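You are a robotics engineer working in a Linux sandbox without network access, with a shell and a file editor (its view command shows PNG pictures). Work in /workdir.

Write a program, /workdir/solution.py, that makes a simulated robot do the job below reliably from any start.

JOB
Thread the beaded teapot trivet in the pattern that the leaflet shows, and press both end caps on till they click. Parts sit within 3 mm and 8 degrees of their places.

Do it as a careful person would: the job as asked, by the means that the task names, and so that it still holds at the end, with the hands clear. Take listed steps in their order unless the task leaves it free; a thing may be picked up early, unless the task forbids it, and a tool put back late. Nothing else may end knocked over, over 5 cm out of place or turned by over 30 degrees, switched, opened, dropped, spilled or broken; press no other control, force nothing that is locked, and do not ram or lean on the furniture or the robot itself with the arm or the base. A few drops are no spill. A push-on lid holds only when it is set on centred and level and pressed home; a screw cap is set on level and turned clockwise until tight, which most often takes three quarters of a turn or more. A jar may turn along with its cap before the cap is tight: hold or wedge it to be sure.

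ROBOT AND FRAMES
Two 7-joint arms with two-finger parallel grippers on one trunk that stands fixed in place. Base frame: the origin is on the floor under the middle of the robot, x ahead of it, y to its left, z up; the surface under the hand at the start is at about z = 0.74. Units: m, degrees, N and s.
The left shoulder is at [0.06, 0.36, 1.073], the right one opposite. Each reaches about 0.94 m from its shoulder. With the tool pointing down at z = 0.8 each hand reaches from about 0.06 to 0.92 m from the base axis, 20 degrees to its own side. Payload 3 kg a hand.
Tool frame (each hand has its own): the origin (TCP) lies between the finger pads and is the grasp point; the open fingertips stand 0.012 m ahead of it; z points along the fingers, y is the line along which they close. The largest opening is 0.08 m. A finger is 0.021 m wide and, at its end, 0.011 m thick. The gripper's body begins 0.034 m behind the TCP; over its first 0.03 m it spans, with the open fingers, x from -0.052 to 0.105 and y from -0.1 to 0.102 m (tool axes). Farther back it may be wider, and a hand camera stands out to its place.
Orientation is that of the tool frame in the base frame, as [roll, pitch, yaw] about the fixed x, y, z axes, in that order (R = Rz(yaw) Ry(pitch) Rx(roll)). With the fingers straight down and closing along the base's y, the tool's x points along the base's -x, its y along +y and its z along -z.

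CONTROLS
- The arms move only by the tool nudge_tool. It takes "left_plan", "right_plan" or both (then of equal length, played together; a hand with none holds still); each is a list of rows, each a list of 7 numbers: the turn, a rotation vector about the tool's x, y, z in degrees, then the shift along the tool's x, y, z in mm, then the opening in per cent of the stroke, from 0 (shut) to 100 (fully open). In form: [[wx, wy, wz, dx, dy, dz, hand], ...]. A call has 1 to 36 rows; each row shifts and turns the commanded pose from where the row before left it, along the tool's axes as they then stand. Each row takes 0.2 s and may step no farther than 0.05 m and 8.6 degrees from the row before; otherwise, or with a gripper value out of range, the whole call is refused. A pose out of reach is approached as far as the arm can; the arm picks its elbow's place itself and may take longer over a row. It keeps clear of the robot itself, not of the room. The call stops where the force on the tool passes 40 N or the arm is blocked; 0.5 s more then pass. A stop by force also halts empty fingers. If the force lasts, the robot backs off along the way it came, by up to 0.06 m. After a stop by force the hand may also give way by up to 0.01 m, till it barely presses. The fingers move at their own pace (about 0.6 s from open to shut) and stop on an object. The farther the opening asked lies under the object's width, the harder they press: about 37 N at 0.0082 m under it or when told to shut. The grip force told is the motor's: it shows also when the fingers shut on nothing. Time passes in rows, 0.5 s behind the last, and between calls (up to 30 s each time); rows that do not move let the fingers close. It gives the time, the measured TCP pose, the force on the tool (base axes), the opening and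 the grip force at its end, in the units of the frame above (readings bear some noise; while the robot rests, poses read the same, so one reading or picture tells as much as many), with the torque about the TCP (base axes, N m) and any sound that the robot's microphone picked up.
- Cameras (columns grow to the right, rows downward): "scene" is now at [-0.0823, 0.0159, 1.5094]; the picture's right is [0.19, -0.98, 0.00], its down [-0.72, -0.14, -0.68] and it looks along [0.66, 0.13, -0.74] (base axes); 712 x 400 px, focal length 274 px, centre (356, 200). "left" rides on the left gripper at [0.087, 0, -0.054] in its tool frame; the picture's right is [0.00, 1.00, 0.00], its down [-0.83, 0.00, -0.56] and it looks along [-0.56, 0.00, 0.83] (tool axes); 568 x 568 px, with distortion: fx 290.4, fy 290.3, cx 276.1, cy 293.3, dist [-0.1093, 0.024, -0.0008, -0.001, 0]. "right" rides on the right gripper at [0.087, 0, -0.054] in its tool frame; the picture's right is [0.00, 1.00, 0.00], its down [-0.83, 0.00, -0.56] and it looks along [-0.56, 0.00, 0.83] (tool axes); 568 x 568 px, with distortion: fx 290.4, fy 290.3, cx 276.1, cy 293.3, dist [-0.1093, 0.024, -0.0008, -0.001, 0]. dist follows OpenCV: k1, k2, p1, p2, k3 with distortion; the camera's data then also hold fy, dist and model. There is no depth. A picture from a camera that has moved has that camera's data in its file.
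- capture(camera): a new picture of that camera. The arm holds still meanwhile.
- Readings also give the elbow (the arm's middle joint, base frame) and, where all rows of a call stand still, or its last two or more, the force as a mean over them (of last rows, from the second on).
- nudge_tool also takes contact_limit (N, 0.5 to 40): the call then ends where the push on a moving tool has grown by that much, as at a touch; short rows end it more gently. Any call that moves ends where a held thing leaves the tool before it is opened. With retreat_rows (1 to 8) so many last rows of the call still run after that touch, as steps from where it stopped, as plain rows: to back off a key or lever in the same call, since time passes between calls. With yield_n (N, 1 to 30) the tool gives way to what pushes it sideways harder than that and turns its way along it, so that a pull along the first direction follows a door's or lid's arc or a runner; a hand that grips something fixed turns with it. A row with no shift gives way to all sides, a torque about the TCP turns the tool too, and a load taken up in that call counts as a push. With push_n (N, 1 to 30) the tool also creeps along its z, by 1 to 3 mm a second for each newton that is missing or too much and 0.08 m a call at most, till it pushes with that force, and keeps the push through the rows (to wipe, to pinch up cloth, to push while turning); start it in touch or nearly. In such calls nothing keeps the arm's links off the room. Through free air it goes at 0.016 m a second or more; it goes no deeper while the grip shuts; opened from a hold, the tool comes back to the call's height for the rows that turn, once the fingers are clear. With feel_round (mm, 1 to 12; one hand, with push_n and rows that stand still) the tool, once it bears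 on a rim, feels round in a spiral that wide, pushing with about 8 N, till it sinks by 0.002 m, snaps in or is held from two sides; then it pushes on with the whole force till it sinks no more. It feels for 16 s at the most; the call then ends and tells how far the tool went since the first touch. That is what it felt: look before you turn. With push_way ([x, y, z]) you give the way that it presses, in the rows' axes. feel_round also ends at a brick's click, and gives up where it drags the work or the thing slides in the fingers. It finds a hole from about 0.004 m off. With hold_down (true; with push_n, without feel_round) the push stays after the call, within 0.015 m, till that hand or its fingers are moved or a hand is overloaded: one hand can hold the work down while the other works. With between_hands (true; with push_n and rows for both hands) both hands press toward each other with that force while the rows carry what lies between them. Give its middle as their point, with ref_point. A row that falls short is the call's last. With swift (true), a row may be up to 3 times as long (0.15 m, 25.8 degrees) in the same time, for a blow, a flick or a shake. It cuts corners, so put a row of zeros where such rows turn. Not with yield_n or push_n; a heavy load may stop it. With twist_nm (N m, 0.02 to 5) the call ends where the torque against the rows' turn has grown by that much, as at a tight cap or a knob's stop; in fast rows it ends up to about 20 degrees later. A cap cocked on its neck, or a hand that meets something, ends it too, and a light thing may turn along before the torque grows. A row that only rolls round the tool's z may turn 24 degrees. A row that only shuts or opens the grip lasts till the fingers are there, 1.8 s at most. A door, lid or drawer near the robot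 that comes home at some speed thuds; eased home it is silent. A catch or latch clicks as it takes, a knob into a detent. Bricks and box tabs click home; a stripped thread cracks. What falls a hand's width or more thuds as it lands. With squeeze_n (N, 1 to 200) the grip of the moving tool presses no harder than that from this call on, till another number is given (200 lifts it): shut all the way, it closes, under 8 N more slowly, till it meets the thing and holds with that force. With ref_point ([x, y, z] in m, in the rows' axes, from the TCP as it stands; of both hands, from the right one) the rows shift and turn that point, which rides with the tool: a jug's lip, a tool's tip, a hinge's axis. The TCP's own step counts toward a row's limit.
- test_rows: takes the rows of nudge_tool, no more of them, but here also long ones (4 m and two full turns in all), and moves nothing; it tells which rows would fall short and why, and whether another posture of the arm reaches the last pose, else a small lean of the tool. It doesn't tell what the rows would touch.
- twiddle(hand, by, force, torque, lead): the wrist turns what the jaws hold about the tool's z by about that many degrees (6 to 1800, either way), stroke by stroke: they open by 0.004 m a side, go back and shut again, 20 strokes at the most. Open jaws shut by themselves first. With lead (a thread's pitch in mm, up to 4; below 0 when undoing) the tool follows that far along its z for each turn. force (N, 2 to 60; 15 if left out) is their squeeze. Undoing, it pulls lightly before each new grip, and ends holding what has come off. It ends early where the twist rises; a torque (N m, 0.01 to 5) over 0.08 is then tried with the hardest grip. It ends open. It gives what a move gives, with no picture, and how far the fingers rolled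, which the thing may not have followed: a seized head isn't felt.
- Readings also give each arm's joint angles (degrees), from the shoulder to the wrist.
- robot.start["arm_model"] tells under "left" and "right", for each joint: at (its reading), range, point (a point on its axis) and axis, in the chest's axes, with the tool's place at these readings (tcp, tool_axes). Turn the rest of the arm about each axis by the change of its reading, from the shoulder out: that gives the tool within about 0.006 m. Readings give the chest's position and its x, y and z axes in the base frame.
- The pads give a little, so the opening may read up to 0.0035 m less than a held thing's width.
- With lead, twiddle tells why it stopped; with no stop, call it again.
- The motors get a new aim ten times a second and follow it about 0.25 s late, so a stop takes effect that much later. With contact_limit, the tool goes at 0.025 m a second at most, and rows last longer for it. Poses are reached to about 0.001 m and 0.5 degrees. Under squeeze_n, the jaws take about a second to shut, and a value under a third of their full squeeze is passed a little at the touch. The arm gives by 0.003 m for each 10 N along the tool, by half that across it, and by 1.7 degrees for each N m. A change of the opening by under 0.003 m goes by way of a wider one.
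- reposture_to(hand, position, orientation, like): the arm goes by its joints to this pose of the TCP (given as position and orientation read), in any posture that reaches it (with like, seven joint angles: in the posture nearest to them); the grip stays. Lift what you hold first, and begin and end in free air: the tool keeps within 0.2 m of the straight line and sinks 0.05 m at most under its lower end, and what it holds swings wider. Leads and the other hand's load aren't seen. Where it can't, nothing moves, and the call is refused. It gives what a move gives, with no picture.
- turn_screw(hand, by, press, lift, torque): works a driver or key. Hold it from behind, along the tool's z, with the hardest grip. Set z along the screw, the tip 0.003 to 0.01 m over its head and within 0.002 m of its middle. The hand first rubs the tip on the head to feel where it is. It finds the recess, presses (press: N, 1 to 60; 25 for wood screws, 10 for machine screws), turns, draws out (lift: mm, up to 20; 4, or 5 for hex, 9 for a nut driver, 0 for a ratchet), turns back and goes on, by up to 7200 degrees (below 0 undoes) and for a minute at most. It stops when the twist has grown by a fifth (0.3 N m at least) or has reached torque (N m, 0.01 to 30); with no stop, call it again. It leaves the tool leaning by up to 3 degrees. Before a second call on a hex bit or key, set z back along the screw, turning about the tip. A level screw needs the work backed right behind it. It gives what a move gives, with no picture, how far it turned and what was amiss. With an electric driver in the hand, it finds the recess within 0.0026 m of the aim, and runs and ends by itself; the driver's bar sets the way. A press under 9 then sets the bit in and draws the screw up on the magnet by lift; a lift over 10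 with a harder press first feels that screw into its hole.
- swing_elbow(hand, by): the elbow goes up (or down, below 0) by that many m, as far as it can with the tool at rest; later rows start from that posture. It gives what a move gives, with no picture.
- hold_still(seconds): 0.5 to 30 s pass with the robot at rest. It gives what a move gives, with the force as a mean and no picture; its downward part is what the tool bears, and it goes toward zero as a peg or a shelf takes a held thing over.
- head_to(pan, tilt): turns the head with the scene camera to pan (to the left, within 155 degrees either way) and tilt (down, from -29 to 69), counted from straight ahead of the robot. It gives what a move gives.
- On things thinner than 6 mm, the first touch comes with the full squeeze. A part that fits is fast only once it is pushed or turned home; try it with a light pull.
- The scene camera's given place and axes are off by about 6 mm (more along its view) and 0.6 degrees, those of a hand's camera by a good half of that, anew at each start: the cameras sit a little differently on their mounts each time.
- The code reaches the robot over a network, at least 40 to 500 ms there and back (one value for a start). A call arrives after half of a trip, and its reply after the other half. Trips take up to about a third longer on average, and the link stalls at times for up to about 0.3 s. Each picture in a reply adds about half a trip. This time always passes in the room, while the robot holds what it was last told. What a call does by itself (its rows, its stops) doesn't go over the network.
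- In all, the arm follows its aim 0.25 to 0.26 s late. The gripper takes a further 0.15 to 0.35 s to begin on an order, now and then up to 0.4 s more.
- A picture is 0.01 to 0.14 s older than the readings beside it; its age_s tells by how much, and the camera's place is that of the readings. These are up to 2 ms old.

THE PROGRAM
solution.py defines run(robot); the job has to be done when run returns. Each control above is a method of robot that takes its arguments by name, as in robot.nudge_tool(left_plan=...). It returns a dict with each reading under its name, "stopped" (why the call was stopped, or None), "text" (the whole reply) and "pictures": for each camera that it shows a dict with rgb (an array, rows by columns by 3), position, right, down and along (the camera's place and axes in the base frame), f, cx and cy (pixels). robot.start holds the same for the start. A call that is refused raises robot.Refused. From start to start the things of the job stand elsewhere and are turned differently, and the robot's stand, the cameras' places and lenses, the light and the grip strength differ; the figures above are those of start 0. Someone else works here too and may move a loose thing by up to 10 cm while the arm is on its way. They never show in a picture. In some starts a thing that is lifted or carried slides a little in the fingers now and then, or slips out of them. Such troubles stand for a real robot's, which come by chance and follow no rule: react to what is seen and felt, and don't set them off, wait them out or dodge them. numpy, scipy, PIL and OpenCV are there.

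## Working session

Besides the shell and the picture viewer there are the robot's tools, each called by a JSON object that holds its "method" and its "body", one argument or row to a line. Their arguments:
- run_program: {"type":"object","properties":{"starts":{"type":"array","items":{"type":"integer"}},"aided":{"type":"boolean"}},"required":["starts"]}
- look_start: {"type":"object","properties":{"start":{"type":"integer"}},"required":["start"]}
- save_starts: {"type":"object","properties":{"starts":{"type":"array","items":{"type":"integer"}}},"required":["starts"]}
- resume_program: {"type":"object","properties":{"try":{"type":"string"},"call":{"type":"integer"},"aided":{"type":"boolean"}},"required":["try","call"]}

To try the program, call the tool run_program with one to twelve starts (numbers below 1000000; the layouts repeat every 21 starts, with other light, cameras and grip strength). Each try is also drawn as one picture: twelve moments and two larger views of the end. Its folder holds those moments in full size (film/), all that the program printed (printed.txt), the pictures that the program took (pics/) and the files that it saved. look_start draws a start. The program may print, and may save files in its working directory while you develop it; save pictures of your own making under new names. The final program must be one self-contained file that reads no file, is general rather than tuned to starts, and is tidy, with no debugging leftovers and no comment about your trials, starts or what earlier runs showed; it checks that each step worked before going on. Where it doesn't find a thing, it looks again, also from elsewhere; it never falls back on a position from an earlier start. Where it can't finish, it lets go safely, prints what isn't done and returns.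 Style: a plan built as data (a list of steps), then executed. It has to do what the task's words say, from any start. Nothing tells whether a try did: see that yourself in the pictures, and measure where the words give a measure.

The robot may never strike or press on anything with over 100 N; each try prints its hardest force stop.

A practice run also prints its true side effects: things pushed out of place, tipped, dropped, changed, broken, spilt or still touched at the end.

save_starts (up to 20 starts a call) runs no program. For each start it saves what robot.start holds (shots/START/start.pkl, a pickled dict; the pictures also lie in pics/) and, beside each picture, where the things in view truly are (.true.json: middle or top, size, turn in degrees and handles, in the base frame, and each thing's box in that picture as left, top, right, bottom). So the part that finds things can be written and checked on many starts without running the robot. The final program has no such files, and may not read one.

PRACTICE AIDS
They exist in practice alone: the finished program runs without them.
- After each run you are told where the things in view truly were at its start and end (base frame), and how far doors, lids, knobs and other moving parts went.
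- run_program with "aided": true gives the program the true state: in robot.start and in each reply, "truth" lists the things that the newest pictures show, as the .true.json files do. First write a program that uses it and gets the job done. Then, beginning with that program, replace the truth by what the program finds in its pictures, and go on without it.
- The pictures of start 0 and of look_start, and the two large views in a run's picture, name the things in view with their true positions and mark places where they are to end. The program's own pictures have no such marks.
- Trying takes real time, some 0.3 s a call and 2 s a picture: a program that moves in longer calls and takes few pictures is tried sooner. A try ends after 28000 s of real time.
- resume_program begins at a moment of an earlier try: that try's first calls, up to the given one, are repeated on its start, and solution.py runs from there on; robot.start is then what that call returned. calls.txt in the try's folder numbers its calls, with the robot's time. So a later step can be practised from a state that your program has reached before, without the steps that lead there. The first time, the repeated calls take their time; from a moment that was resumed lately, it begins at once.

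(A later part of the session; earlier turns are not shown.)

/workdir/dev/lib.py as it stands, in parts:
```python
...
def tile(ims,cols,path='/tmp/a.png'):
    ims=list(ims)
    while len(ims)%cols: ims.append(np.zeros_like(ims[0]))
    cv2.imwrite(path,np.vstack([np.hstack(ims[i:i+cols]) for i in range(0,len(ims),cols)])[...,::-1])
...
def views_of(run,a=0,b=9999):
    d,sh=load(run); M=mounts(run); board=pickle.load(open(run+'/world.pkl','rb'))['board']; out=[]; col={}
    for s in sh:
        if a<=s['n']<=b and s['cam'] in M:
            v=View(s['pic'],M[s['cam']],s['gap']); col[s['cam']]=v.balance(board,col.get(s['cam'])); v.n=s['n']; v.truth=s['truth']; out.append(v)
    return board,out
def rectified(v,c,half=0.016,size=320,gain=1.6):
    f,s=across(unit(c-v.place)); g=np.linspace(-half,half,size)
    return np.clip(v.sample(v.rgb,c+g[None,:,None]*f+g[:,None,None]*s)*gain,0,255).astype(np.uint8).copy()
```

{"method": "run_program", "body": {
  "starts": [2,5,7,9,15,19,11,12,16],
  "aided": true
}}

```text
start 2: the program ran to its end; ended at 818 s after 358 calls; force stops 0; side effects: none; picture: runs/022_start2/film.png
truly, at the start (base frame, m): large red bead middle [0.577, -0.172, 0.763], turned -63.0 degrees; large cream bead middle [0.527, 0.092, 0.763], turned -89.0 degrees; large cream bead middle [0.756, 0.025, 0.763], turned 140.0 degrees; large red bead middle [0.728, 0.422, 0.763], turned 23.0 degrees; large black bead middle [0.689, -0.174, 0.763], turned -160.0 degrees; large green bead middle [0.789, 0.423, 0.763], turned -15.0 degrees; large green bead middle [0.721, -0.125, 0.763], turned -18.0 degrees; large black bead middle [0.558, -0.086, 0.763], turned 84.0 degrees; large black bead middle [0.662, 0.485, 0.763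], turned 16.0 degrees; large green bead middle [0.668, 0.315, 0.763], turned 85.0 degrees; large green bead middle [0.702, 0.223, 0.763], turned 125.0 degrees; large black bead middle [0.65, 0.271, 0.763], turned -25.0 degrees; large red bead middle [0.795, -0.07, 0.763], turned 93.0 degrees; large cream bead middle [0.528, 0.336, 0.763], turned -96.0 degrees; large cream bead middle [0.735, 0.279, 0.763], turned 157.0 degrees; large red bead middle [0.61, -0.09, 0.763], turned -83.0 degrees
truly, at the end (base frame, m): large red bead middle [0.654, 0.209, 0.855], turned -71.0 degrees; large cream bead middle [0.655, 0.173, 0.855], turned -89.0 degrees; large cream bead middle [0.655, 0.138, 0.779], turned 139.0 degrees; large red bead middle [0.654, 0.21, 0.779], turned 22.0 degrees; large black bead middle [0.655, 0.102, 0.833], turned -149.0 degrees; large green bead middle [0.655, 0.173, 0.833], turned -14.0 degrees; large green bead middle [0.655, 0.138, 0.833], turned -17.0 degrees; large black bead middle [0.655, 0.102, 0.801], turned 84.0 degrees; large black bead middle [0.655, 0.21, 0.833], turned 16.0 degrees; large green bead middle [0.654, 0.138, 0.801], turned 146.0 degrees; large green bead middle [0.655, 0.174, 0.801], turned 123.0 degrees; large black bead middle [0.654, 0.21, 0.801], turned 5.0 degrees; large red bead middle [0.655, 0.102, 0.855], turned 91.0 degrees; large cream bead middle [0.654, 0.138, 0.855], turned -102.0 degrees; large cream bead middle [0.656, 0.173, 0.779], turned 170.0 degrees; large red bead middle [0.654, 0.102, 0.779], turned -42.0 degrees
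T 17 no hand gets at the thick dark bar
T 17 no hand gets at the thick dark bar
T 17 no hand gets at the thick dark bar
T 17 no hand gets at the thick dark bar
T 17 no hand gets at the thick dark bar
T 17 no hand gets at the thick dark bar
T 17 no hand gets at the thick dark bar
T 17 no hand gets at the thick dark bar
Not done: could not put the thick dark bar on all rods (part 18 of 20), nor any later step: no hand gets at the thick dark bar.
calls 358 pics 79 real s 920 cpu 63

start 5: the program ran to its end; ended at 1077 s after 492 calls; force stops 0; side effects: none; picture: runs/022_start5/film.png
truly, at the start (base frame, m): large red bead middle [0.814, -0.015, 0.763], turned -112.0 degrees; large cream bead middle [0.722, 0.051, 0.763], turned -137.0 degrees; large cream bead middle [0.753, -0.113, 0.763], turned -161.0 degrees; large red bead middle [0.736, 0.468, 0.763], turned 94.0 degrees; large black bead middle [0.508, -0.02, 0.763], turned -75.0 degrees; large green bead middle [0.608, 0.529, 0.763], turned 92.0 degrees; large green bead middle [0.671, -0.174, 0.763], turned -99.0 degrees; large black bead middle [0.67, -0.125, 0.763], turned -142.0 degrees; large black bead middle [0.526, 0.17, 0.763], turned 31.0 degrees; large green bead middle [0.823, 0.267, 0.763], turned -91.0 degrees; large green bead middle [0.519, 0.512, 0.763], turned -165.0 degrees; large black bead middle [0.535, 0.317, 0.763], turned -111.0 degrees; large red bead middle [0.602, -0.18, 0.763], turned -76.0 degrees; large cream bead middle [0.817, 0.322, 0.763], turned -33.0 degrees; large cream bead middle [0.612, 0.141, 0.763], turned -134.0 degrees; large red bead middle [0.627, -0.103, 0.763], turned -93.0 degrees
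truly, at the end (base frame, m): large red bead middle [0.655, 0.101, 0.854], turned -62.0 degrees; large cream bead middle [0.655, 0.137, 0.779], turned 140.0 degrees; large cream bead middle [0.655, 0.138, 0.854], turned -161.0 degrees; large red bead middle [0.656, 0.101, 0.779], turned 94.0 degrees; large black bead middle [0.656, 0.102, 0.801], turned -74.0 degrees; large green bead middle [0.655, 0.136, 0.801], turned 68.0 degrees; large green bead middle [0.655, 0.136, 0.833], turned -98.0 degrees; large black bead middle [0.654, 0.1, 0.833], turned -142.0 degrees; large black bead middle [0.655, 0.209, 0.801], turned 31.0 degrees; large green bead middle [0.655, 0.174, 0.801], turned -90.0 degrees; large green bead middle [0.655, 0.173, 0.833], turned -165.0 degrees; large black bead middle [0.655, 0.21, 0.833], turned -71.0 degrees; large red bead middle [0.654, 0.209, 0.854], turned -75.0 degrees; large cream bead middle [0.655, 0.172, 0.854], turned -32.0 degrees; large cream bead middle [0.655, 0.173, 0.779], turned -134.0 degrees; large red bead middle [0.655, 0.208, 0.779], turned -103.0 degrees
The trivet is threaded and both end caps are on.
calls 492 pics 109 real s 1308 cpu 76

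start 7: the program ran to its end; ended at 933 s after 444 calls; force stops 0; side effects: none; picture: runs/022_start7/film.png
truly, at the start (base frame, m): large red bead middle [0.691, -0.137, 0.763], turned 37.0 degrees; large cream bead middle [0.802, -0.116, 0.763], turned 25.0 degrees; large cream bead middle [0.551, -0.322, 0.763], turned 167.0 degrees; large red bead middle [0.757, 0.269, 0.763], turned 23.0 degrees; large black bead middle [0.705, -0.184, 0.763], turned -102.0 degrees; large green bead middle [0.635, 0.302, 0.763], turned -136.0 degrees; large green bead middle [0.761, -0.211, 0.763], turned 139.0 degrees; large black bead middle [0.697, -0.256, 0.763], turned -135.0 degrees; large black bead middle [0.502, 0.426, 0.763], turned 34.0 degrees; large green bead middle [0.662, 0.391, 0.763], turned -114.0 degrees; large green bead middle [0.634, 0.241, 0.763], turned -134.0 degrees; large black bead middle [0.57, 0.383, 0.763], turned -37.0 degrees; large red bead middle [0.699, -0.086, 0.763], turned -98.0 degrees; large cream bead middle [0.807, 0.257, 0.763], turned -87.0 degrees; large cream bead middle [0.739, 0.321, 0.763], turned 114.0 degrees; large red bead middle [0.656, -0.192, 0.763], turned -86.0 degrees
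truly, at the end (base frame, m): large red bead middle [0.605, 0.001, 0.779], turned 15.0 degrees; large black bead middle [0.604, 0.108, 0.833], turned -81.0 degrees; large green bead middle [0.605, 0.036, 0.801], turned -136.0 degrees; large green bead middle [0.605, 0.073, 0.833], turned 138.0 degrees; large black bead middle [0.604, 0.001, 0.833], turned -135.0 degrees; large black bead middle [0.605, 0.001, 0.801], turned 35.0 degrees; large green bead middle [0.605, 0.037, 0.833], turned -105.0 degrees; large black bead middle [0.604, 0.108, 0.801], turned -36.0 degrees; large red bead middle [0.605, 0.108, 0.779], turned -97.0 degrees; large cream bead middle [0.604, 0.037, 0.779], turned -81.0 degrees; thin pale bar middle [0.605, 0.055, 0.817], turned -90.0 degrees; thick dark bar middle [0.605, 0.055, 0.873], turned 90.0 degrees; wooden end cap middle [0.605, 0.108, 0.893], turned 162.0 degrees; blue napkin middle [0.582, -0.567, 0.754]
T 17 the thick dark bar slipped out
T 19 the end cap did not click
T 19 the end cap did not click
T 19 the end cap did not click
T 19 the end cap did not click
T 19 the end cap did not click
T 19 the end cap did not click
T 19 the end cap did not click
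T 19 the end cap did not click
Not done: could not press the end cap on rod 1 till it clicks, nor any later step: the end cap did not click.
calls 444 pics 97 real s 1392 cpu 62

start 9: the program ran to its end; ended at 1086 s after 463 calls; force stops 0; side effects: none; picture: runs/022_start9/film.png
truly, at the start (base frame, m): large red bead middle [0.598, -0.161, 0.763], turned 66.0 degrees; large cream bead middle [0.494, -0.217, 0.763], turned 116.0 degrees; large cream bead middle [0.634, 0.007, 0.763], turned -17.0 degrees; large red bead middle [0.552, 0.199, 0.763], turned 5.0 degrees; large black bead middle [0.494, 0.13, 0.763], turned 147.0 degrees; large green bead middle [0.627, 0.446, 0.763], turned -101.0 degrees; large green bead middle [0.624, 0.05, 0.763], turned 84.0 degrees; large black bead middle [0.542, 0.069, 0.763], turned -13.0 degrees; large black bead middle [0.589, 0.308, 0.763], turned 12.0 degrees; large green bead middle [0.461, 0.391, 0.763], turned 25.0 degrees; large green bead middle [0.585, 0.521, 0.763], turned -42.0 degrees; large black bead middle [0.612, 0.262, 0.763], turned -45.0 degrees; large red bead middle [0.805, -0.013, 0.763], turned -22.0 degrees; large cream bead middle [0.519, 0.485, 0.763], turned 116.0 degrees; large cream bead middle [0.562, 0.363, 0.763], turned 6.0 degrees; large red bead middle [0.696, -0.026, 0.763], turned -49.0 degrees
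truly, at the end (base frame, m): large red bead middle [0.605, 0.208, 0.854], turned 69.0 degrees; large cream bead middle [0.606, 0.137, 0.854], turned 116.0 degrees; large cream bead middle [0.605, 0.173, 0.779], turned -16.0 degrees; large red bead middle [0.605, 0.208, 0.779], turned 4.0 degrees; large black bead middle [0.606, 0.101, 0.801], turned -171.0 degrees; large green bead middle [0.605, 0.172, 0.833], turned -105.0 degrees; large green bead middle [0.606, 0.173, 0.801], turned 74.0 degrees; large black bead middle [0.605, 0.101, 0.833], turned -108.0 degrees; large black bead middle [0.604, 0.209, 0.801], turned -17.0 degrees; large green bead middle [0.604, 0.137, 0.801], turned 26.0 degrees; large green bead middle [0.605, 0.137, 0.833], turned -42.0 degrees; large black bead middle [0.605, 0.208, 0.833], turned -46.0 degrees; large red bead middle [0.606, 0.101, 0.854], turned -31.0 degrees; large cream bead middle [0.606, 0.173, 0.854], turned 114.0 degrees; large cream bead middle [0.605, 0.138, 0.779], turned 16.0 degrees; large red bead middle [0.606, 0.101, 0.779], turned -49.0 degrees
T 0 the fingers did not close on the red bead
The trivet is threaded and both end caps are on.
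calls 463 pics 103 real s 1364 cpu 78

start 15: the program ran to its end; ended at 996 s after 421 calls; force stops 0; side effects: none; picture: runs/022_start15/film.png
truly, at the start (base frame, m): large red bead middle [0.579, 0.171, 0.763], turned -135.0 degrees; large cream bead middle [0.538, -0.007, 0.763], turned 65.0 degrees; large cream bead middle [0.665, 0.047, 0.763], turned 128.0 degrees; large red bead middle [0.575, 0.262, 0.763], turned -3.0 degrees; large black bead middle [0.529, -0.123, 0.763], turned -90.0 degrees; large green bead middle [0.632, 0.474, 0.763], turned 89.0 degrees; large green bead middle [0.566, -0.166, 0.763], turned -172.0 degrees; large black bead middle [0.54, 0.087, 0.763], turned -180.0 degrees; large black bead middle [0.678, 0.422, 0.763], turned 150.0 degrees; large green bead middle [0.572, 0.457, 0.763], turned 80.0 degrees; large green bead middle [0.582, 0.218, 0.763], turned -26.0 degrees; large black bead middle [0.618, 0.363, 0.763], turned 135.0 degrees; large red bead middle [0.861, -0.025, 0.763], turned -51.0 degrees; large cream bead middle [0.68, 0.479, 0.763], turned 67.0 degrees; large cream bead middle [0.77, 0.43, 0.763], turned -29.0 degrees; large red bead middle [0.64, -0.14, 0.763], turned -92.0 degrees
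truly, at the end (base frame, m): large cream bead middle [0.655, 0.137, 0.779], turned 25.0 degrees; large cream bead middle [0.655, 0.172, 0.779], turned 137.0 degrees; large red bead middle [0.654, 0.208, 0.779], turned -15.0 degrees; large black bead middle [0.655, 0.1, 0.833], turned -119.0 degrees; large green bead middle [0.655, 0.137, 0.833], turned 119.0 degrees; large green bead middle [0.655, 0.173, 0.833], turned -172.0 degrees; large black bead middle [0.655, 0.209, 0.801], turned 177.0 degrees; large black bead middle [0.655, 0.208, 0.833], turned 150.0 degrees; large cream bead middle [0.655, 0.137, 0.854], turned 68.0 degrees; large cream bead middle [0.655, 0.172, 0.854], turned -29.0 degrees; large red bead middle [0.655, 0.101, 0.779], turned -112.0 degrees; thin pale bar middle [0.655, 0.155, 0.817], turned 90.0 degrees; thick dark bar middle [0.655, 0.155, 0.873], turned -90.0 degrees; wooden end cap middle [0.514, 0.43, 0.761], turned -41.0 degrees; wooden end cap middle [0.655, 0.209, 0.893], turned -110.0 degrees; blue napkin middle [0.632, -0.467, 0.754]
T 19 the end cap did not click
T 19 the end cap did not click
T 19 the end cap did not click
T 19 the end cap did not click
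T 19 the end cap did not click
T 19 the end cap did not click
T 19 the end cap did not click
T 19 the end cap did not click
Not done: could not press the end cap on rod 1 till it clicks, nor any later step: the end cap did not click.
calls 421 pics 91 real s 1310 cpu 57

start 19: the program ran to its end; ended at 1243 s after 507 calls; force stops 0; side effects: none; picture: runs/022_start19/film.png
truly, at the start (base frame, m): large red bead middle [0.678, -0.053, 0.763], turned 34.0 degrees; large cream bead middle [0.52, -0.31, 0.763], turned 70.0 degrees; large cream bead middle [0.724, -0.228, 0.763], turned -96.0 degrees; large red bead middle [0.533, 0.417, 0.763], turned 109.0 degrees; large black bead middle [0.667, -0.289, 0.763], turned -60.0 degrees; large green bead middle [0.635, 0.268, 0.763], turned -141.0 degrees; large green bead middle [0.832, -0.054, 0.763], turned -15.0 degrees; large black bead middle [0.678, -0.136, 0.763], turned -147.0 degrees; large black bead middle [0.836, 0.152, 0.763], turned -37.0 degrees; large green bead middle [0.623, 0.378, 0.763], turned 97.0 degrees; large green bead middle [0.806, 0.199, 0.763], turned -10.0 degrees; large black bead middle [0.731, 0.337, 0.763], turned -67.0 degrees; large red bead middle [0.769, -0.043, 0.763], turned -84.0 degrees; large cream bead middle [0.738, 0.125, 0.763], turned 48.0 degrees; large cream bead middle [0.819, 0.091, 0.763], turned 96.0 degrees; large red bead middle [0.513, -0.167, 0.763], turned -125.0 degrees
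truly, at the end (base frame, m): large red bead middle [0.656, 0.108, 0.779], turned 148.0 degrees; large cream bead middle [0.655, 0.073, 0.854], turned 70.0 degrees; large cream bead middle [0.655, 0.072, 0.779], turned -101.0 degrees; large red bead middle [0.656, 0.0, 0.854], turned 103.0 degrees; large black bead middle [0.655, 0.109, 0.833], turned -60.0 degrees; large green bead middle [0.656, 0.036, 0.801], turned -164.0 degrees; large green bead middle [0.655, 0.037, 0.833], turned -4.0 degrees; large black bead middle [0.656, 0.001, 0.801], turned -145.0 degrees; large black bead middle [0.655, 0.001, 0.833], turned -37.0 degrees; large green bead middle [0.654, 0.073, 0.833], turned 109.0 degrees; large green bead middle [0.656, 0.073, 0.801], turned -16.0 degrees; large black bead middle [0.656, 0.109, 0.801], turned -65.0 degrees; large red bead middle [0.656, 0.108, 0.854], turned -105.0 degrees; large cream bead middle [0.655, 0.038, 0.779], turned 89.0 degrees; large cream bead middle [0.656, 0.037, 0.854], turned 156.0 degrees; large red bead middle [0.655, 0.002, 0.779], turned -126.0 degrees
T 0 the red bead could not be carried there
T 0 the red bead slipped out
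The trivet is threaded and both end caps are on.
calls 507 pics 109 real s 1430 cpu 79

start 11: the program ran to its end; ended at 1413 s after 610 calls; force stops 0; side effects: none; picture: runs/022_start11/film.png
truly, at the start (base frame, m): large red bead middle [0.721, -0.064, 0.763], turned -151.0 degrees; large cream bead middle [0.521, -0.185, 0.763], turned -155.0 degrees; large cream bead middle [0.794, -0.013, 0.763], turned 119.0 degrees; large red bead middle [0.639, 0.285, 0.763], turned -21.0 degrees; large black bead middle [0.643, -0.068, 0.763], turned -15.0 degrees; large green bead middle [0.721, 0.201, 0.763], turned 114.0 degrees; large green bead middle [0.73, -0.02, 0.763], turned 170.0 degrees; large black bead middle [0.774, -0.169, 0.763], turned 53.0 degrees; large black bead middle [0.818, 0.226, 0.763], turned -92.0 degrees; large green bead middle [0.588, 0.418, 0.763], turned -96.0 degrees; large green bead middle [0.734, 0.287, 0.763], turned 38.0 degrees; large black bead middle [0.796, 0.299, 0.763], turned 22.0 degrees; large red bead middle [0.569, -0.29, 0.763], turned 180.0 degrees; large cream bead middle [0.877, 0.204, 0.752], turned 22.0 degrees; large cream bead middle [0.826, 0.132, 0.763], turned 169.0 degrees; large red bead middle [0.649, -0.276, 0.763], turned 139.0 degrees
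truly, at the end (base frame, m): large red bead middle [0.655, 0.108, 0.779], turned -150.0 degrees; large cream bead middle [0.655, 0.072, 0.779], turned -159.0 degrees; large cream bead middle [0.655, 0.073, 0.854], turned 134.0 degrees; large red bead middle [0.656, 0.001, 0.854], turned -28.0 degrees; large black bead middle [0.654, 0.109, 0.801], turned -27.0 degrees; large green bead middle [0.655, 0.038, 0.801], turned 107.0 degrees; large green bead middle [0.656, 0.072, 0.801], turned 138.0 degrees; large black bead middle [0.655, 0.109, 0.833], turned 132.0 degrees; large black bead middle [0.655, 0.001, 0.801], turned -93.0 degrees; large green bead middle [0.655, 0.037, 0.833], turned -96.0 degrees; large green bead middle [0.656, 0.073, 0.833], turned 39.0 degrees; large black bead middle [0.656, 0.001, 0.833], turned 22.0 degrees; large red bead middle [0.655, 0.109, 0.854], turned 180.0 degrees; large cream bead middle [0.655, 0.036, 0.854], turned 31.0 degrees; large cream bead middle [0.654, 0.037, 0.779], turned 169.0 degrees; large red bead middle [0.655, 0.002, 0.779], turned 138.0 degrees
T 0 the thin pale bar slipped out
T 3 the red bead could not be carried there
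T 3 the red bead slipped out
T 8 the thin pale bar slipped out
T 9 the black bead could not be carried there
T 9 the black bead slipped out
The trivet is threaded and both end caps are on.
calls 610 pics 129 real s 1771 cpu 103

start 12: the program ran to its end; ended at 785 s after 335 calls; force stops 0; side effects: none; picture: runs/022_start12/film.png
truly, at the start (base frame, m): large red bead middle [0.541, -0.228, 0.763], turned 1.0 degrees; large cream bead middle [0.697, -0.025, 0.763], turned 65.0 degrees; large cream bead middle [0.602, -0.126, 0.763], turned -109.0 degrees; large red bead middle [0.648, 0.478, 0.763], turned 129.0 degrees; large black bead middle [0.594, -0.244, 0.763], turned 130.0 degrees; large green bead middle [0.75, 0.365, 0.763], turned 30.0 degrees; large green bead middle [0.621, -0.006, 0.763], turned -139.0 degrees; large black bead middle [0.677, -0.097, 0.763], turned 106.0 degrees; large black bead middle [0.878, 0.226, 0.752], turned 95.0 degrees; large green bead middle [0.538, 0.363, 0.763], turned 151.0 degrees; large green bead middle [0.679, 0.419, 0.763], turned 129.0 degrees; large black bead middle [0.611, 0.266, 0.763], turned -180.0 degrees; large red bead middle [0.549, -0.153, 0.763], turned 128.0 degrees; large cream bead middle [0.661, 0.346, 0.763], turned 32.0 degrees; large cream bead middle [0.526, 0.429, 0.763], turned 3.0 degrees; large red bead middle [0.699, 0.053, 0.763], turned 33.0 degrees
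truly, at the end (base frame, m): large red bead middle [0.539, -0.227, 0.763], turned 1.0 degrees; large cream bead middle [0.653, 0.089, 0.779], turned -59.0 degrees; large red bead middle [0.644, 0.479, 0.763], turned 129.0 degrees; large black bead middle [0.653, 0.161, 0.833], turned 131.0 degrees; large black bead middle [0.878, 0.226, 0.752], turned 95.0 degrees; large green bead middle [0.653, 0.124, 0.833], turned 150.0 degrees; large green bead middle [0.653, 0.088, 0.833], turned 126.0 degrees; large black bead middle [0.652, 0.053, 0.801], turned -128.0 degrees; large red bead middle [0.653, 0.053, 0.779], turned 135.0 degrees; large cream bead middle [0.658, 0.347, 0.763], turned 32.0 degrees; large cream bead middle [0.522, 0.43, 0.763], turned 3.0 degrees; thin pale bar middle [0.653, 0.106, 0.817], turned 90.0 degrees; thick dark bar middle [0.827, -0.108, 0.76], turned 104.0 degrees; wooden end cap middle [0.588, 0.197, 0.761], turned 44.0 degrees; wooden end cap middle [0.732, -0.078, 0.761], turned -116.0 degrees; blue napkin middle [0.632, -0.517, 0.754]
T 12 the fingers met something on the way to the black bead
T 12 the fingers met something on the way to the black bead
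T 12 the fingers met something on the way to the black bead
T 12 the fingers met something on the way to the black bead
T 12 the fingers met something on the way to the black bead
T 12 the left hand was stopped: stopped in row 2 (left hand): the arm was b
T 12 the fingers met something on the way to the black bead
T 12 the fingers did not close on the black bead
Not done: could not put the black bead on rod 4 (part 13 of 20), nor any later step: the fingers did not close on the black bead.
calls 335 pics 71 real s 934 cpu 66

start 16: the program ran to its end; ended at 660 s after 252 calls; force stops 0; side effects: none; picture: runs/022_start16/film.png
truly, at the start (base frame, m): large red bead middle [0.561, -0.278, 0.763], turned 40.0 degrees; large cream bead middle [0.695, -0.227, 0.763], turned 25.0 degrees; large cream bead middle [0.469, -0.307, 0.763], turned 107.0 degrees; large red bead middle [0.765, 0.181, 0.763], turned 8.0 degrees; large black bead middle [0.573, -0.093, 0.763], turned -124.0 degrees; large green bead middle [0.625, 0.393, 0.763], turned -87.0 degrees; large green bead middle [0.637, -0.218, 0.763], turned -128.0 degrees; large black bead middle [0.629, -0.269, 0.763], turned -107.0 degrees; large black bead middle [0.486, 0.283, 0.763], turned -165.0 degrees; large green bead middle [0.707, 0.165, 0.763], turned -148.0 degrees; large green bead middle [0.828, 0.121, 0.752], turned 90.0 degrees; large black bead middle [0.519, 0.129, 0.763], turned 80.0 degrees; large red bead middle [0.763, -0.061, 0.763], turned 17.0 degrees; large cream bead middle [0.613, 0.344, 0.763], turned -116.0 degrees; large cream bead middle [0.695, 0.293, 0.763], turned -112.0 degrees; large red bead middle [0.701, -0.14, 0.763], turned 40.0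 degrees
truly, at the end (base frame, m): large red bead middle [0.561, -0.278, 0.763], turned 40.0 degrees; large cream bead middle [0.695, -0.227, 0.763], turned 25.0 degrees; large cream bead middle [0.469, -0.307, 0.763], turned 107.0 degrees; large red bead middle [0.605, 0.109, 0.779], turned 10.0 degrees; large green bead middle [0.605, 0.073, 0.833], turned -86.0 degrees; large black bead middle [0.629, -0.269, 0.763], turned -107.0 degrees; large black bead middle [0.604, 0.109, 0.833], turned 168.0 degrees; large green bead middle [0.726, 0.261, 0.764], turned 116.0 degrees; large black bead middle [0.605, 0.002, 0.801], turned 44.0 degrees; large red bead middle [0.605, 0.002, 0.779], turned 16.0 degrees; large cream bead middle [0.605, 0.038, 0.779], turned -95.0 degrees; large cream bead middle [0.605, 0.073, 0.779], turned -111.0 degrees; large red bead middle [0.701, -0.14, 0.763], turned 40.0 degrees; thin pale bar middle [0.605, 0.055, 0.817], turned 91.0 degrees; thick dark bar middle [0.76, 0.055, 0.76], turned -90.0 degrees; wooden end cap middle [0.693, 0.341, 0.761], turned -168.0 degrees
T 11 the green bead could not be carried there
T 11 the green bead could not be carried there
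T 11 the green bead could not be carried there
T 11 the green bead could not be carried there
T 11 the green bead could not be carried there
T 11 the green bead could not be carried there
T 11 the green bead could not be carried there
T 11 the green bead could not be carried there
Not done: could not put the green bead on rod 3 (part 12 of 20), nor any later step: the green bead could not be carried there.
T 11 the green bead could not be carried there
T 11 the green bead could not be carried there
T 11 the green bead could not be carried there
T 11 the green bead could not be carried there
T 11 the green bead could not be carried there
T 11 the green bead could not be carried there
calls 252 pics 56 real s 783 cpu 55
```

```bash
cd /workdir; for s in 5 9 19 11 7 15; do echo "== $s"; grep -A1 -E "\] (thread 1[89]|touch|press)" runs/022_start$s/notes.txt | grep -E "thread|touch|press" | cut -c1-120 | head -12; done; grep -A8 -m1 "press 18" runs/022_start7/notes.txt
```

```text
== 5
[403] thread 18 10.8 None [-0.9, 0.1, -0.1]
[410] touch [-0.1472 -0.1517  0.8376] [0.3, 0.1, 0.6]
[411] press 18 snap [-0.8, 0.6, 18.3] [0.6565, 0.2095, 0.9125] .8, -24.6, 155.1, -17.0, 60.5, 0.8]
[480] thread 19 9.5 None [-0.3, -0.3, -0.6]
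[487] touch [ 0.5842 -0.0511  2.1892] [1.2, 0.1, -0.1]
[488] press 18 snap [-1.3, 1.9, 16.9] [0.6569, 0.1019, 0.9124] .4, -34.3, -11.4, 155.6, -7.5, 58.7, -7.2]
== 9
[375] thread 18 10.7 None [0.5, -0.2, -0.6]
[382] touch [-0.2582  0.5246  1.1231] [0.2, -0.5, 1.3]
[383] press 18 snap [-0.6, 2.2, 17.0] [0.6061, 0.2095, 0.9127] .8, -23.7, 155.3, -16.1, 60.2, 0.2]
[450] thread 19 10.7 None [-0.3, 0.7, 0.0]
[458] touch [ 0.4282 -0.0877  0.7928] [0.2, 0.3, 1.1]
[459] press 18 snap [-0.9, 0.0, 16.7] [0.6071, 0.101, 0.9126] -36.5, -36.6, 23.0, 155.4, 15.5, 60.0, -25.3]
== 19
[473] thread 18 10.0 None [0.5, -0.7, 0.8]
[480] touch [ 0.107  -0.5546  0.3709] [-0.8, 0.4, 0.4]
[481] press 18 snap [-0.8, 1.8, 16.6] [0.6567, 0.1101, 0.9126] 21.6, -34.8, 8.2, 156.4, 5.6, 58.1, -17.7]
[495] thread 19 10.6 None [-0.3, -0.5, 0.0]
[502] touch [-0.7185  0.9479  0.1864] [0.4, 0.2, 0.8]
[503] press 18 snap [0.1, 3.2, 18.1] [0.6569, 0.0026, 0.9129] 6, -34.8, 8.2, 156.4, 5.6, 58.1, -17.7]
== 11
[558] thread 18 11.3 None [-0.5, 0.3, 0.9]
[565] touch [-0.6151 -0.2166  2.5862] [0.5, 0.3, 0.4]
[566] press 18 snap [-0.5, -1.9, 18.7] [0.656, 0.1094, 0.9126]  48.2, 6.7, 69.5, -5.9, 61.9, -49.0]
[598] thread 19 10.5 None [0.2, 0.6, -0.1]
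[605] touch [ 1.2676 -0.8002  1.0445] [-0.4, -0.3, -0.2]
[606] press 18 snap [-0.9, 1.2, 17.8] [0.657, 0.0007, 0.9124] 2, -36.6, -21.4, 155.4, -14.8, 60.2, -0.5]
== 7
[375] thread 18 11.7 None [0.4, 1.2, 0.0]
[382] touch [0.0242 0.355  1.0002] [0.4, 0.4, -0.4]
[383] press 18 None [-0.8, 2.9, 17.3] [0.6064, 0.11, 0.9138] int angles: [30.5, -45.6, -42.2, 155.0, -31.7, 65.4, 12.6]
[384] press 24 None [-1.3, 1.4, 22.9] [0.6072, 0.1098, 0.9138] int angles: [30.5, -45.6, -42.2, 155.0, -31.7, 65.4, 12.5
[385] press 30 None [-2.0, 3.3, 31.3] [0.6087, 0.1098, 0.9138] angles: [30.5, -45.6, -42.2, 155.0, -31.7, 65.4, 12.5]
[390] touch [-0.9432  0.1772  0.98  ] [-0.3, 0.4, 0.8]
[391] press 18 None [-0.8, 3.8, 17.7] [0.6055, 0.1102, 0.9139] angles: [30.5, -45.6, -42.2, 155.0, -31.7, 65.4, 12.5]
[392] press 24 None [-1.1, 4.7, 25.2] [0.6063, 0.1102, 0.9135] angles: [30.5, -45.6, -42.2, 155.0, -31.7, 65.4, 12.5]
[393] press 30 None [-1.7, 6.1, 31.9] [0.6071, 0.11, 0.9137] t angles: [30.5, -45.6, -42.2, 155.0, -31.7, 65.4, 12.5]
[398] touch [-0.0296  0.1642  1.094 ] [0.5, -0.7, 1.1]
[399] press 18 None [-0.5, 2.5, 17.5] [0.6063, 0.1101, 0.9139] oint angles: [30.5, -45.6, -42.2, 155.0, -31.7, 65.4, 12.
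[400] press 24 None [-1.2, 3.8, 25.0] [0.6072, 0.1103, 0.9138] oint angles: [30.5, -45.6, -42.2, 155.0, -31.7, 65.4, 12.
== 15
[352] thread 18 10.3 None [0.0, -0.3, -0.5]
[359] touch [0.6797 0.2829 0.7606] [-0.5, 0.9, 0.3]
[360] press 18 None [-0.1, 1.1, 17.2] [0.6563, 0.2097, 0.9138]  angles: [-4.6, -34.1, -8.6, 155.7, -5.5, 58.3, -8.9]
[361] press 24 None [-1.4, 0.7, 24.5] [0.6578, 0.2096, 0.9137] gles: [-4.6, -34.1, -8.6, 155.7, -5.5, 58.3, -8.9]
[362] press 30 None [-1.4, 1.6, 30.5] [0.6586, 0.2095, 0.9138] gles: [-4.6, -34.1, -8.6, 155.7, -5.5, 58.3, -8.9]
[367] touch [-0.6511 -1.0249  1.3279] [-0.6, -0.1, 0.2]
[368] press 18 None [-0.4, 2.0, 16.8] [0.656, 0.209, 0.9138] les: [-4.6, -34.1, -8.6, 155.7, -5.5, 58.3, -8.9]
[369] press 24 None [-1.3, 3.8, 24.9] [0.6565, 0.209, 0.9137] les: [-4.6, -34.1, -8.6, 155.7, -5.5, 58.3, -8.9]
[370] press 30 None [-1.4, 3.6, 29.7] [0.6577, 0.2088, 0.9134] les: [-4.6, -34.1, -8.6, 155.7, -5.5, 58.3, -8.9]
[375] touch [ 0.5927 -0.109   0.7843] [0.0, -1.2, 0.3]
[376] press 18 None [-1.3, 3.2, 17.6] [0.6569, 0.2094, 0.9139] les: [-4.6, -34.1, -8.6, 155.7, -5.5, 58.3, -8.9]
[377] press 24 None [-1.7, 2.6, 24.4] [0.6572, 0.2094, 0.9138] les: [-4.6, -34.1, -8.6, 155.7, -5.5, 58.3, -8.9]
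[383] press 18 None [-0.8, 2.9, 17.3] [0.6064, 0.11, 0.9138] int angles: [30.5, -45.6, -42.2, 155.0, -31.7, 65.4, 12.6]
right_elbow: [-0.0714, -0.4998, 1.3364]
left joints allow a turn about the tool's z of: [150.0, -220.0]
chest position: [-0.0003, 0.0, 1.0728]
chest axes: [[1.0, 0.0, 0.0004], [0.0, 1.0, 0.0], [-0.0004, 0.0, 1.0]]
head pan, tilt: [7.1, 46.2]
[384] press 24 None [-1.3, 1.4, 22.9] [0.6072, 0.1098, 0.9138] int angles: [30.5, -45.6, -42.2, 155.0, -31.7, 65.4, 12.5]
right_elbow: [-0.0714, -0.4998, 1.3364]
left joints allow a turn about the tool's z of: [180.0, -220.0]
```

```bash
cd /workdir; cat > /tmp/t.py <<'E'
exec(open('dev/lib.py').read())
ims=[]
for r,a,b,c in ((7,376,389,(0.605,0.109,0.892)),(15,353,366,(0.655,0.209,0.892)),(9,376,389,(0.605,0.209,0.892)),(5,404,417,(0.655,0.209,0.892))):
    board,vs=views_of(f'runs/022_start{r}',a,b)
    for v in vs[:3]:
        print(r,v.n,[t for t in v.truth if 'cap' in t['name'] and t.get('centre',[0,0,0])[2]>0.87])
        ims.append(rectified(v,np.array(c),0.025,330,1.2))
tile(ims,3)
E
python3 /tmp/t.py; grep -E "held end|axis end|pick end" runs/022_start{7,15,9,5,19,11}/notes.txt | cut -c1-220
```

```text
7 379 []
7 381 []
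7 389 []
15 356 []
15 358 []
15 366 []
9 379 []
9 381 [{'name': 'wooden end cap', 'centre': [0.605, 0.209, 0.893], 'size': [0.02, 0.02, 0.018], 'yaw': -67.0, 'tilt': 0, 'foot_top_z': [0.884, 0.902]}]
9 386 []
5 407 []
5 409 [{'name': 'wooden end cap', 'centre': [0.655, 0.209, 0.893], 'size': [0.02, 0.02, 0.018], 'yaw': 37.0, 'tilt': 0, 'foot_top_z': [0.884, 0.902]}]
5 414 []
runs/022_start7/notes.txt:[36] axis end cap [ 0.9993 -0.0213  0.031 ] 0.33 1
runs/022_start7/notes.txt:[48] axis end cap [0. 0. 1.] 0.0 3
runs/022_start7/notes.txt:[52] pick end cap [0.6596 0.0446 0.7609] left [   0.6604    0.0446    0.7663 -180.       -8.        0.    ] 0.0337 -1.07 0.09 err [-0.9016 -3.087  -0.8983]
runs/022_start7/notes.txt:[352] axis end cap [0. 0. 1.] 0.0 1
runs/022_start7/notes.txt:[364] axis end cap [0. 0. 1.] 0.0 3
runs/022_start7/notes.txt:[368] pick end cap [0.6811 0.051  0.7602] left [   0.6811    0.051     0.7657 -180.        0.        0.    ] 0.0337 -1.23 0.06 err [ 0.0412  0.8236 -1.6485]
runs/022_start7/notes.txt:[373] held end cap [1.2509 0.     3.7868] miss 0.73 [  0.9189   0.9833   0.5704 103.4738   4.9727]
runs/022_start15/notes.txt:[327] axis end cap [0. 0. 1.] 0.0 1
runs/022_start15/notes.txt:[341] axis end cap [0. 0. 1.] 0.0 3
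runs/022_start15/notes.txt:[345] pick end cap [0.8042 0.1315 0.7601] left [  0.8042   0.1315   0.7656 -90.       0.       0.    ] 0.0337 -1.5 0.06 err [ 1.8866  0.0148 -3.8792]
runs/022_start15/notes.txt:[350] held end cap [-0.6613  0.      6.7478] miss 0.72 [ 0.9107  0.9667  0.5429 89.7517  3.8536]
runs/022_start9/notes.txt:[350] axis end cap [0. 0. 1.] 0.0 1
runs/022_start9/notes.txt:[363] axis end cap [0. 0. 1.] 0.0 3
runs/022_start9/notes.txt:[368] pick end cap [0.7045 0.4362 0.7602] left [  0.7045   0.4362   0.7657 -90.       0.       0.    ] 0.0337 -1.5 0.06 err [3.4311 1.1291 2.2075]
runs/022_start9/notes.txt:[373] held end cap [-0.0567  0.      5.1178] miss 0.28 [ 0.9142  0.9833  0.5643 85.5455  4.3346]
runs/022_start9/notes.txt:[390] axis end cap [0. 0. 1.] 0.0 1
runs/022_start9/notes.txt:[405] axis end cap [0. 0. 1.] 0.0 3
runs/022_start9/notes.txt:[409] pick end cap [ 0.7367 -0.0992  0.7601] right [ 0.7367 -0.0992  0.7656 90.      0.      0.    ] 0.0337 -1.5 0.06 err [0.0002 2.5383 1.6377]
runs/022_start9/notes.txt:[423] axis end cap [0. 0. 1.] 0.0 1
runs/022_start9/notes.txt:[438] axis end cap [0. 0. 1.] 0.0 3
runs/022_start9/notes.txt:[443] pick end cap [ 0.6796 -0.0895  0.7598] left [  0.6796  -0.0895   0.7653 -90.       0.       0.    ] 0.0337 -1.5 0.06 err [  0.9158   0.2878 -12.6267]
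runs/022_start9/notes.txt:[448] held end cap [-1.0295  0.      6.7241] miss 0.16 [ 0.911   0.95    0.5077 97.8743  3.95  ]
runs/022_start5/notes.txt:[51] axis end cap [0. 0. 1.] 0.0 1
runs/022_start5/notes.txt:[63] axis end cap [0. 0. 1.] 0.0 3
runs/022_start5/notes.txt:[67] pick end cap [0.6656 0.2807 0.76  ] left [  0.6656   0.2807   0.7655 -90.       0.       0.    ] 0.0337 -1.5 0.06 err [ 0.1656  0.5005 -1.6495]
runs/022_start5/notes.txt:[379] axis end cap [0. 0. 1.] 0.0 1
runs/022_start5/notes.txt:[392] axis end cap [0. 0. 1.] 0.0 3
runs/022_start5/notes.txt:[396] pick end cap [0.7301 0.3001 0.7599] left [  0.7301   0.3001   0.7654 -90.       0.       0.    ] 0.0337 -1.5 0.06 err [ 0.5673 -1.8225 -1.1852]
runs/022_start5/notes.txt:[401] held end cap [-0.2246  0.      5.398 ] miss 0.44 [  0.921    0.95     0.4797 111.9831   7.2895]
runs/022_start5/notes.txt:[418] axis end cap [0. 0. 1.] 0.0 1
runs/022_start5/notes.txt:[434] axis end cap [0. 0. 1.] 0.0 3
runs/022_start5/notes.txt:[438] pick end cap [ 0.8174 -0.1106  0.7602] right [ 0.8172 -0.1113  0.7671 70.     -8.      0.    ] 0.0337 -0.98 0.06 err [ 0.1505  0.6957 -0.6522]
runs/022_start5/notes.txt:[452] axis end cap [0. 0. 1.] 0.0 1
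runs/022_start5/notes.txt:[468] axis end cap [0. 0. 1.] 0.0 3
runs/022_start5/notes.txt:[473] pick end cap [ 0.73   -0.015   0.7598] left [  0.73    -0.015    0.7653 -90.       0.       0.    ] 0.0337 -1.5 0.06 err [ -1.5248   0.1629 -11.5038]
runs/022_start5/notes.txt:[478] held end cap [-1.1222  0.      5.7707] miss 0.41 [ 0.9176  0.95    0.5018 86.8471  6.0758]
runs/022_start19/notes.txt:[49] axis end cap [0. 0. 1.] 0.0 1
runs/022_start19/notes.txt:[63] axis end cap [0. 0. 1.] 0.0 3
runs/022_start19/notes.txt:[68] pick end cap [0.7118 0.0029 0.7605] left [   0.7126    0.0029    0.7659 -180.       -8.        0.    ] 0.0337 -1.06 0.06 err [-0.5849 -0.0431  0.4334]
runs/022_start19/notes.txt:[431] axis end cap [ 0.7143 -0.2392  0.6577] 3.98 1
runs/022_start19/notes.txt:[446] axis end cap [0. 0. 1.] 0.0 3
runs/022_start19/notes.txt:[450] axis end cap [0.9279 0.0795 0.3643] 1.21 1
runs/022_start19/notes.txt:[462] axis end cap [0. 0. 1.] 0.0 3
runs/022_start19/notes.txt:[466] pick end cap [0.738  0.0679 0.76  ] left [   0.738     0.0679    0.7655 -170.        0.        0.    ] 0.0337 -1.26 0.06 err [-2.8337  0.7949  1.5012]
runs/022_start19/notes.txt:[471] held end cap [0.2189 0.     4.7123] miss 0.42 [ 0.9193  1.      0.5909 84.2416  4.7854]
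runs/022_start19/notes.txt:[488] pick end cap [0.7287 0.0063 0.7599] left [   0.7287    0.0063    0.7654 -180.        0.        0.    ] 0.0337 -1.23 0.06 err [-1.504  -0.6739 -0.4344]
runs/022_start19/notes.txt:[493] held end cap [-0.3909  0.      5.1396] miss 0.44 [  0.9206   1.       0.3789 103.4738   6.076 ]
runs/022_start11/notes.txt:[533] axis end cap [0. 0. 1.] 0.0 1
runs/022_start11/notes.txt:[547] axis end cap [0. 0. 1.] 0.0 3
runs/022_start11/notes.txt:[551] pick end cap [ 0.7975 -0.1252  0.7606] right [ 0.7975 -0.1252  0.7661 90.      0.      0.    ] 0.0337 -1.5 0.06 err [-0.5393  0.0139  0.3209]
runs/022_start11/notes.txt:[556] held end cap [-0.8055  0.      5.5037] miss 0.19 [ 0.9179  0.9833  0.1804 92.1969  4.1979]
runs/022_start11/notes.txt:[574] axis end cap [0. 0. 1.] 0.0 1
runs/022_start11/notes.txt:[587] axis end cap [0. 0. 1.] 0.0 3
runs/022_start11/notes.txt:[591] pick end cap [0.6457 0.2196 0.7599] left [  0.6457   0.2196   0.7654 -40.       0.       0.    ] 0.0337 -0.59 0.09 err [-0.5038  2.1687  0.3338]
runs/022_start11/notes.txt:[596] held end cap [0.7376 0.     5.9251] miss 0.48 [  0.9194   0.95     0.6041 110.5893   4.0463]
```

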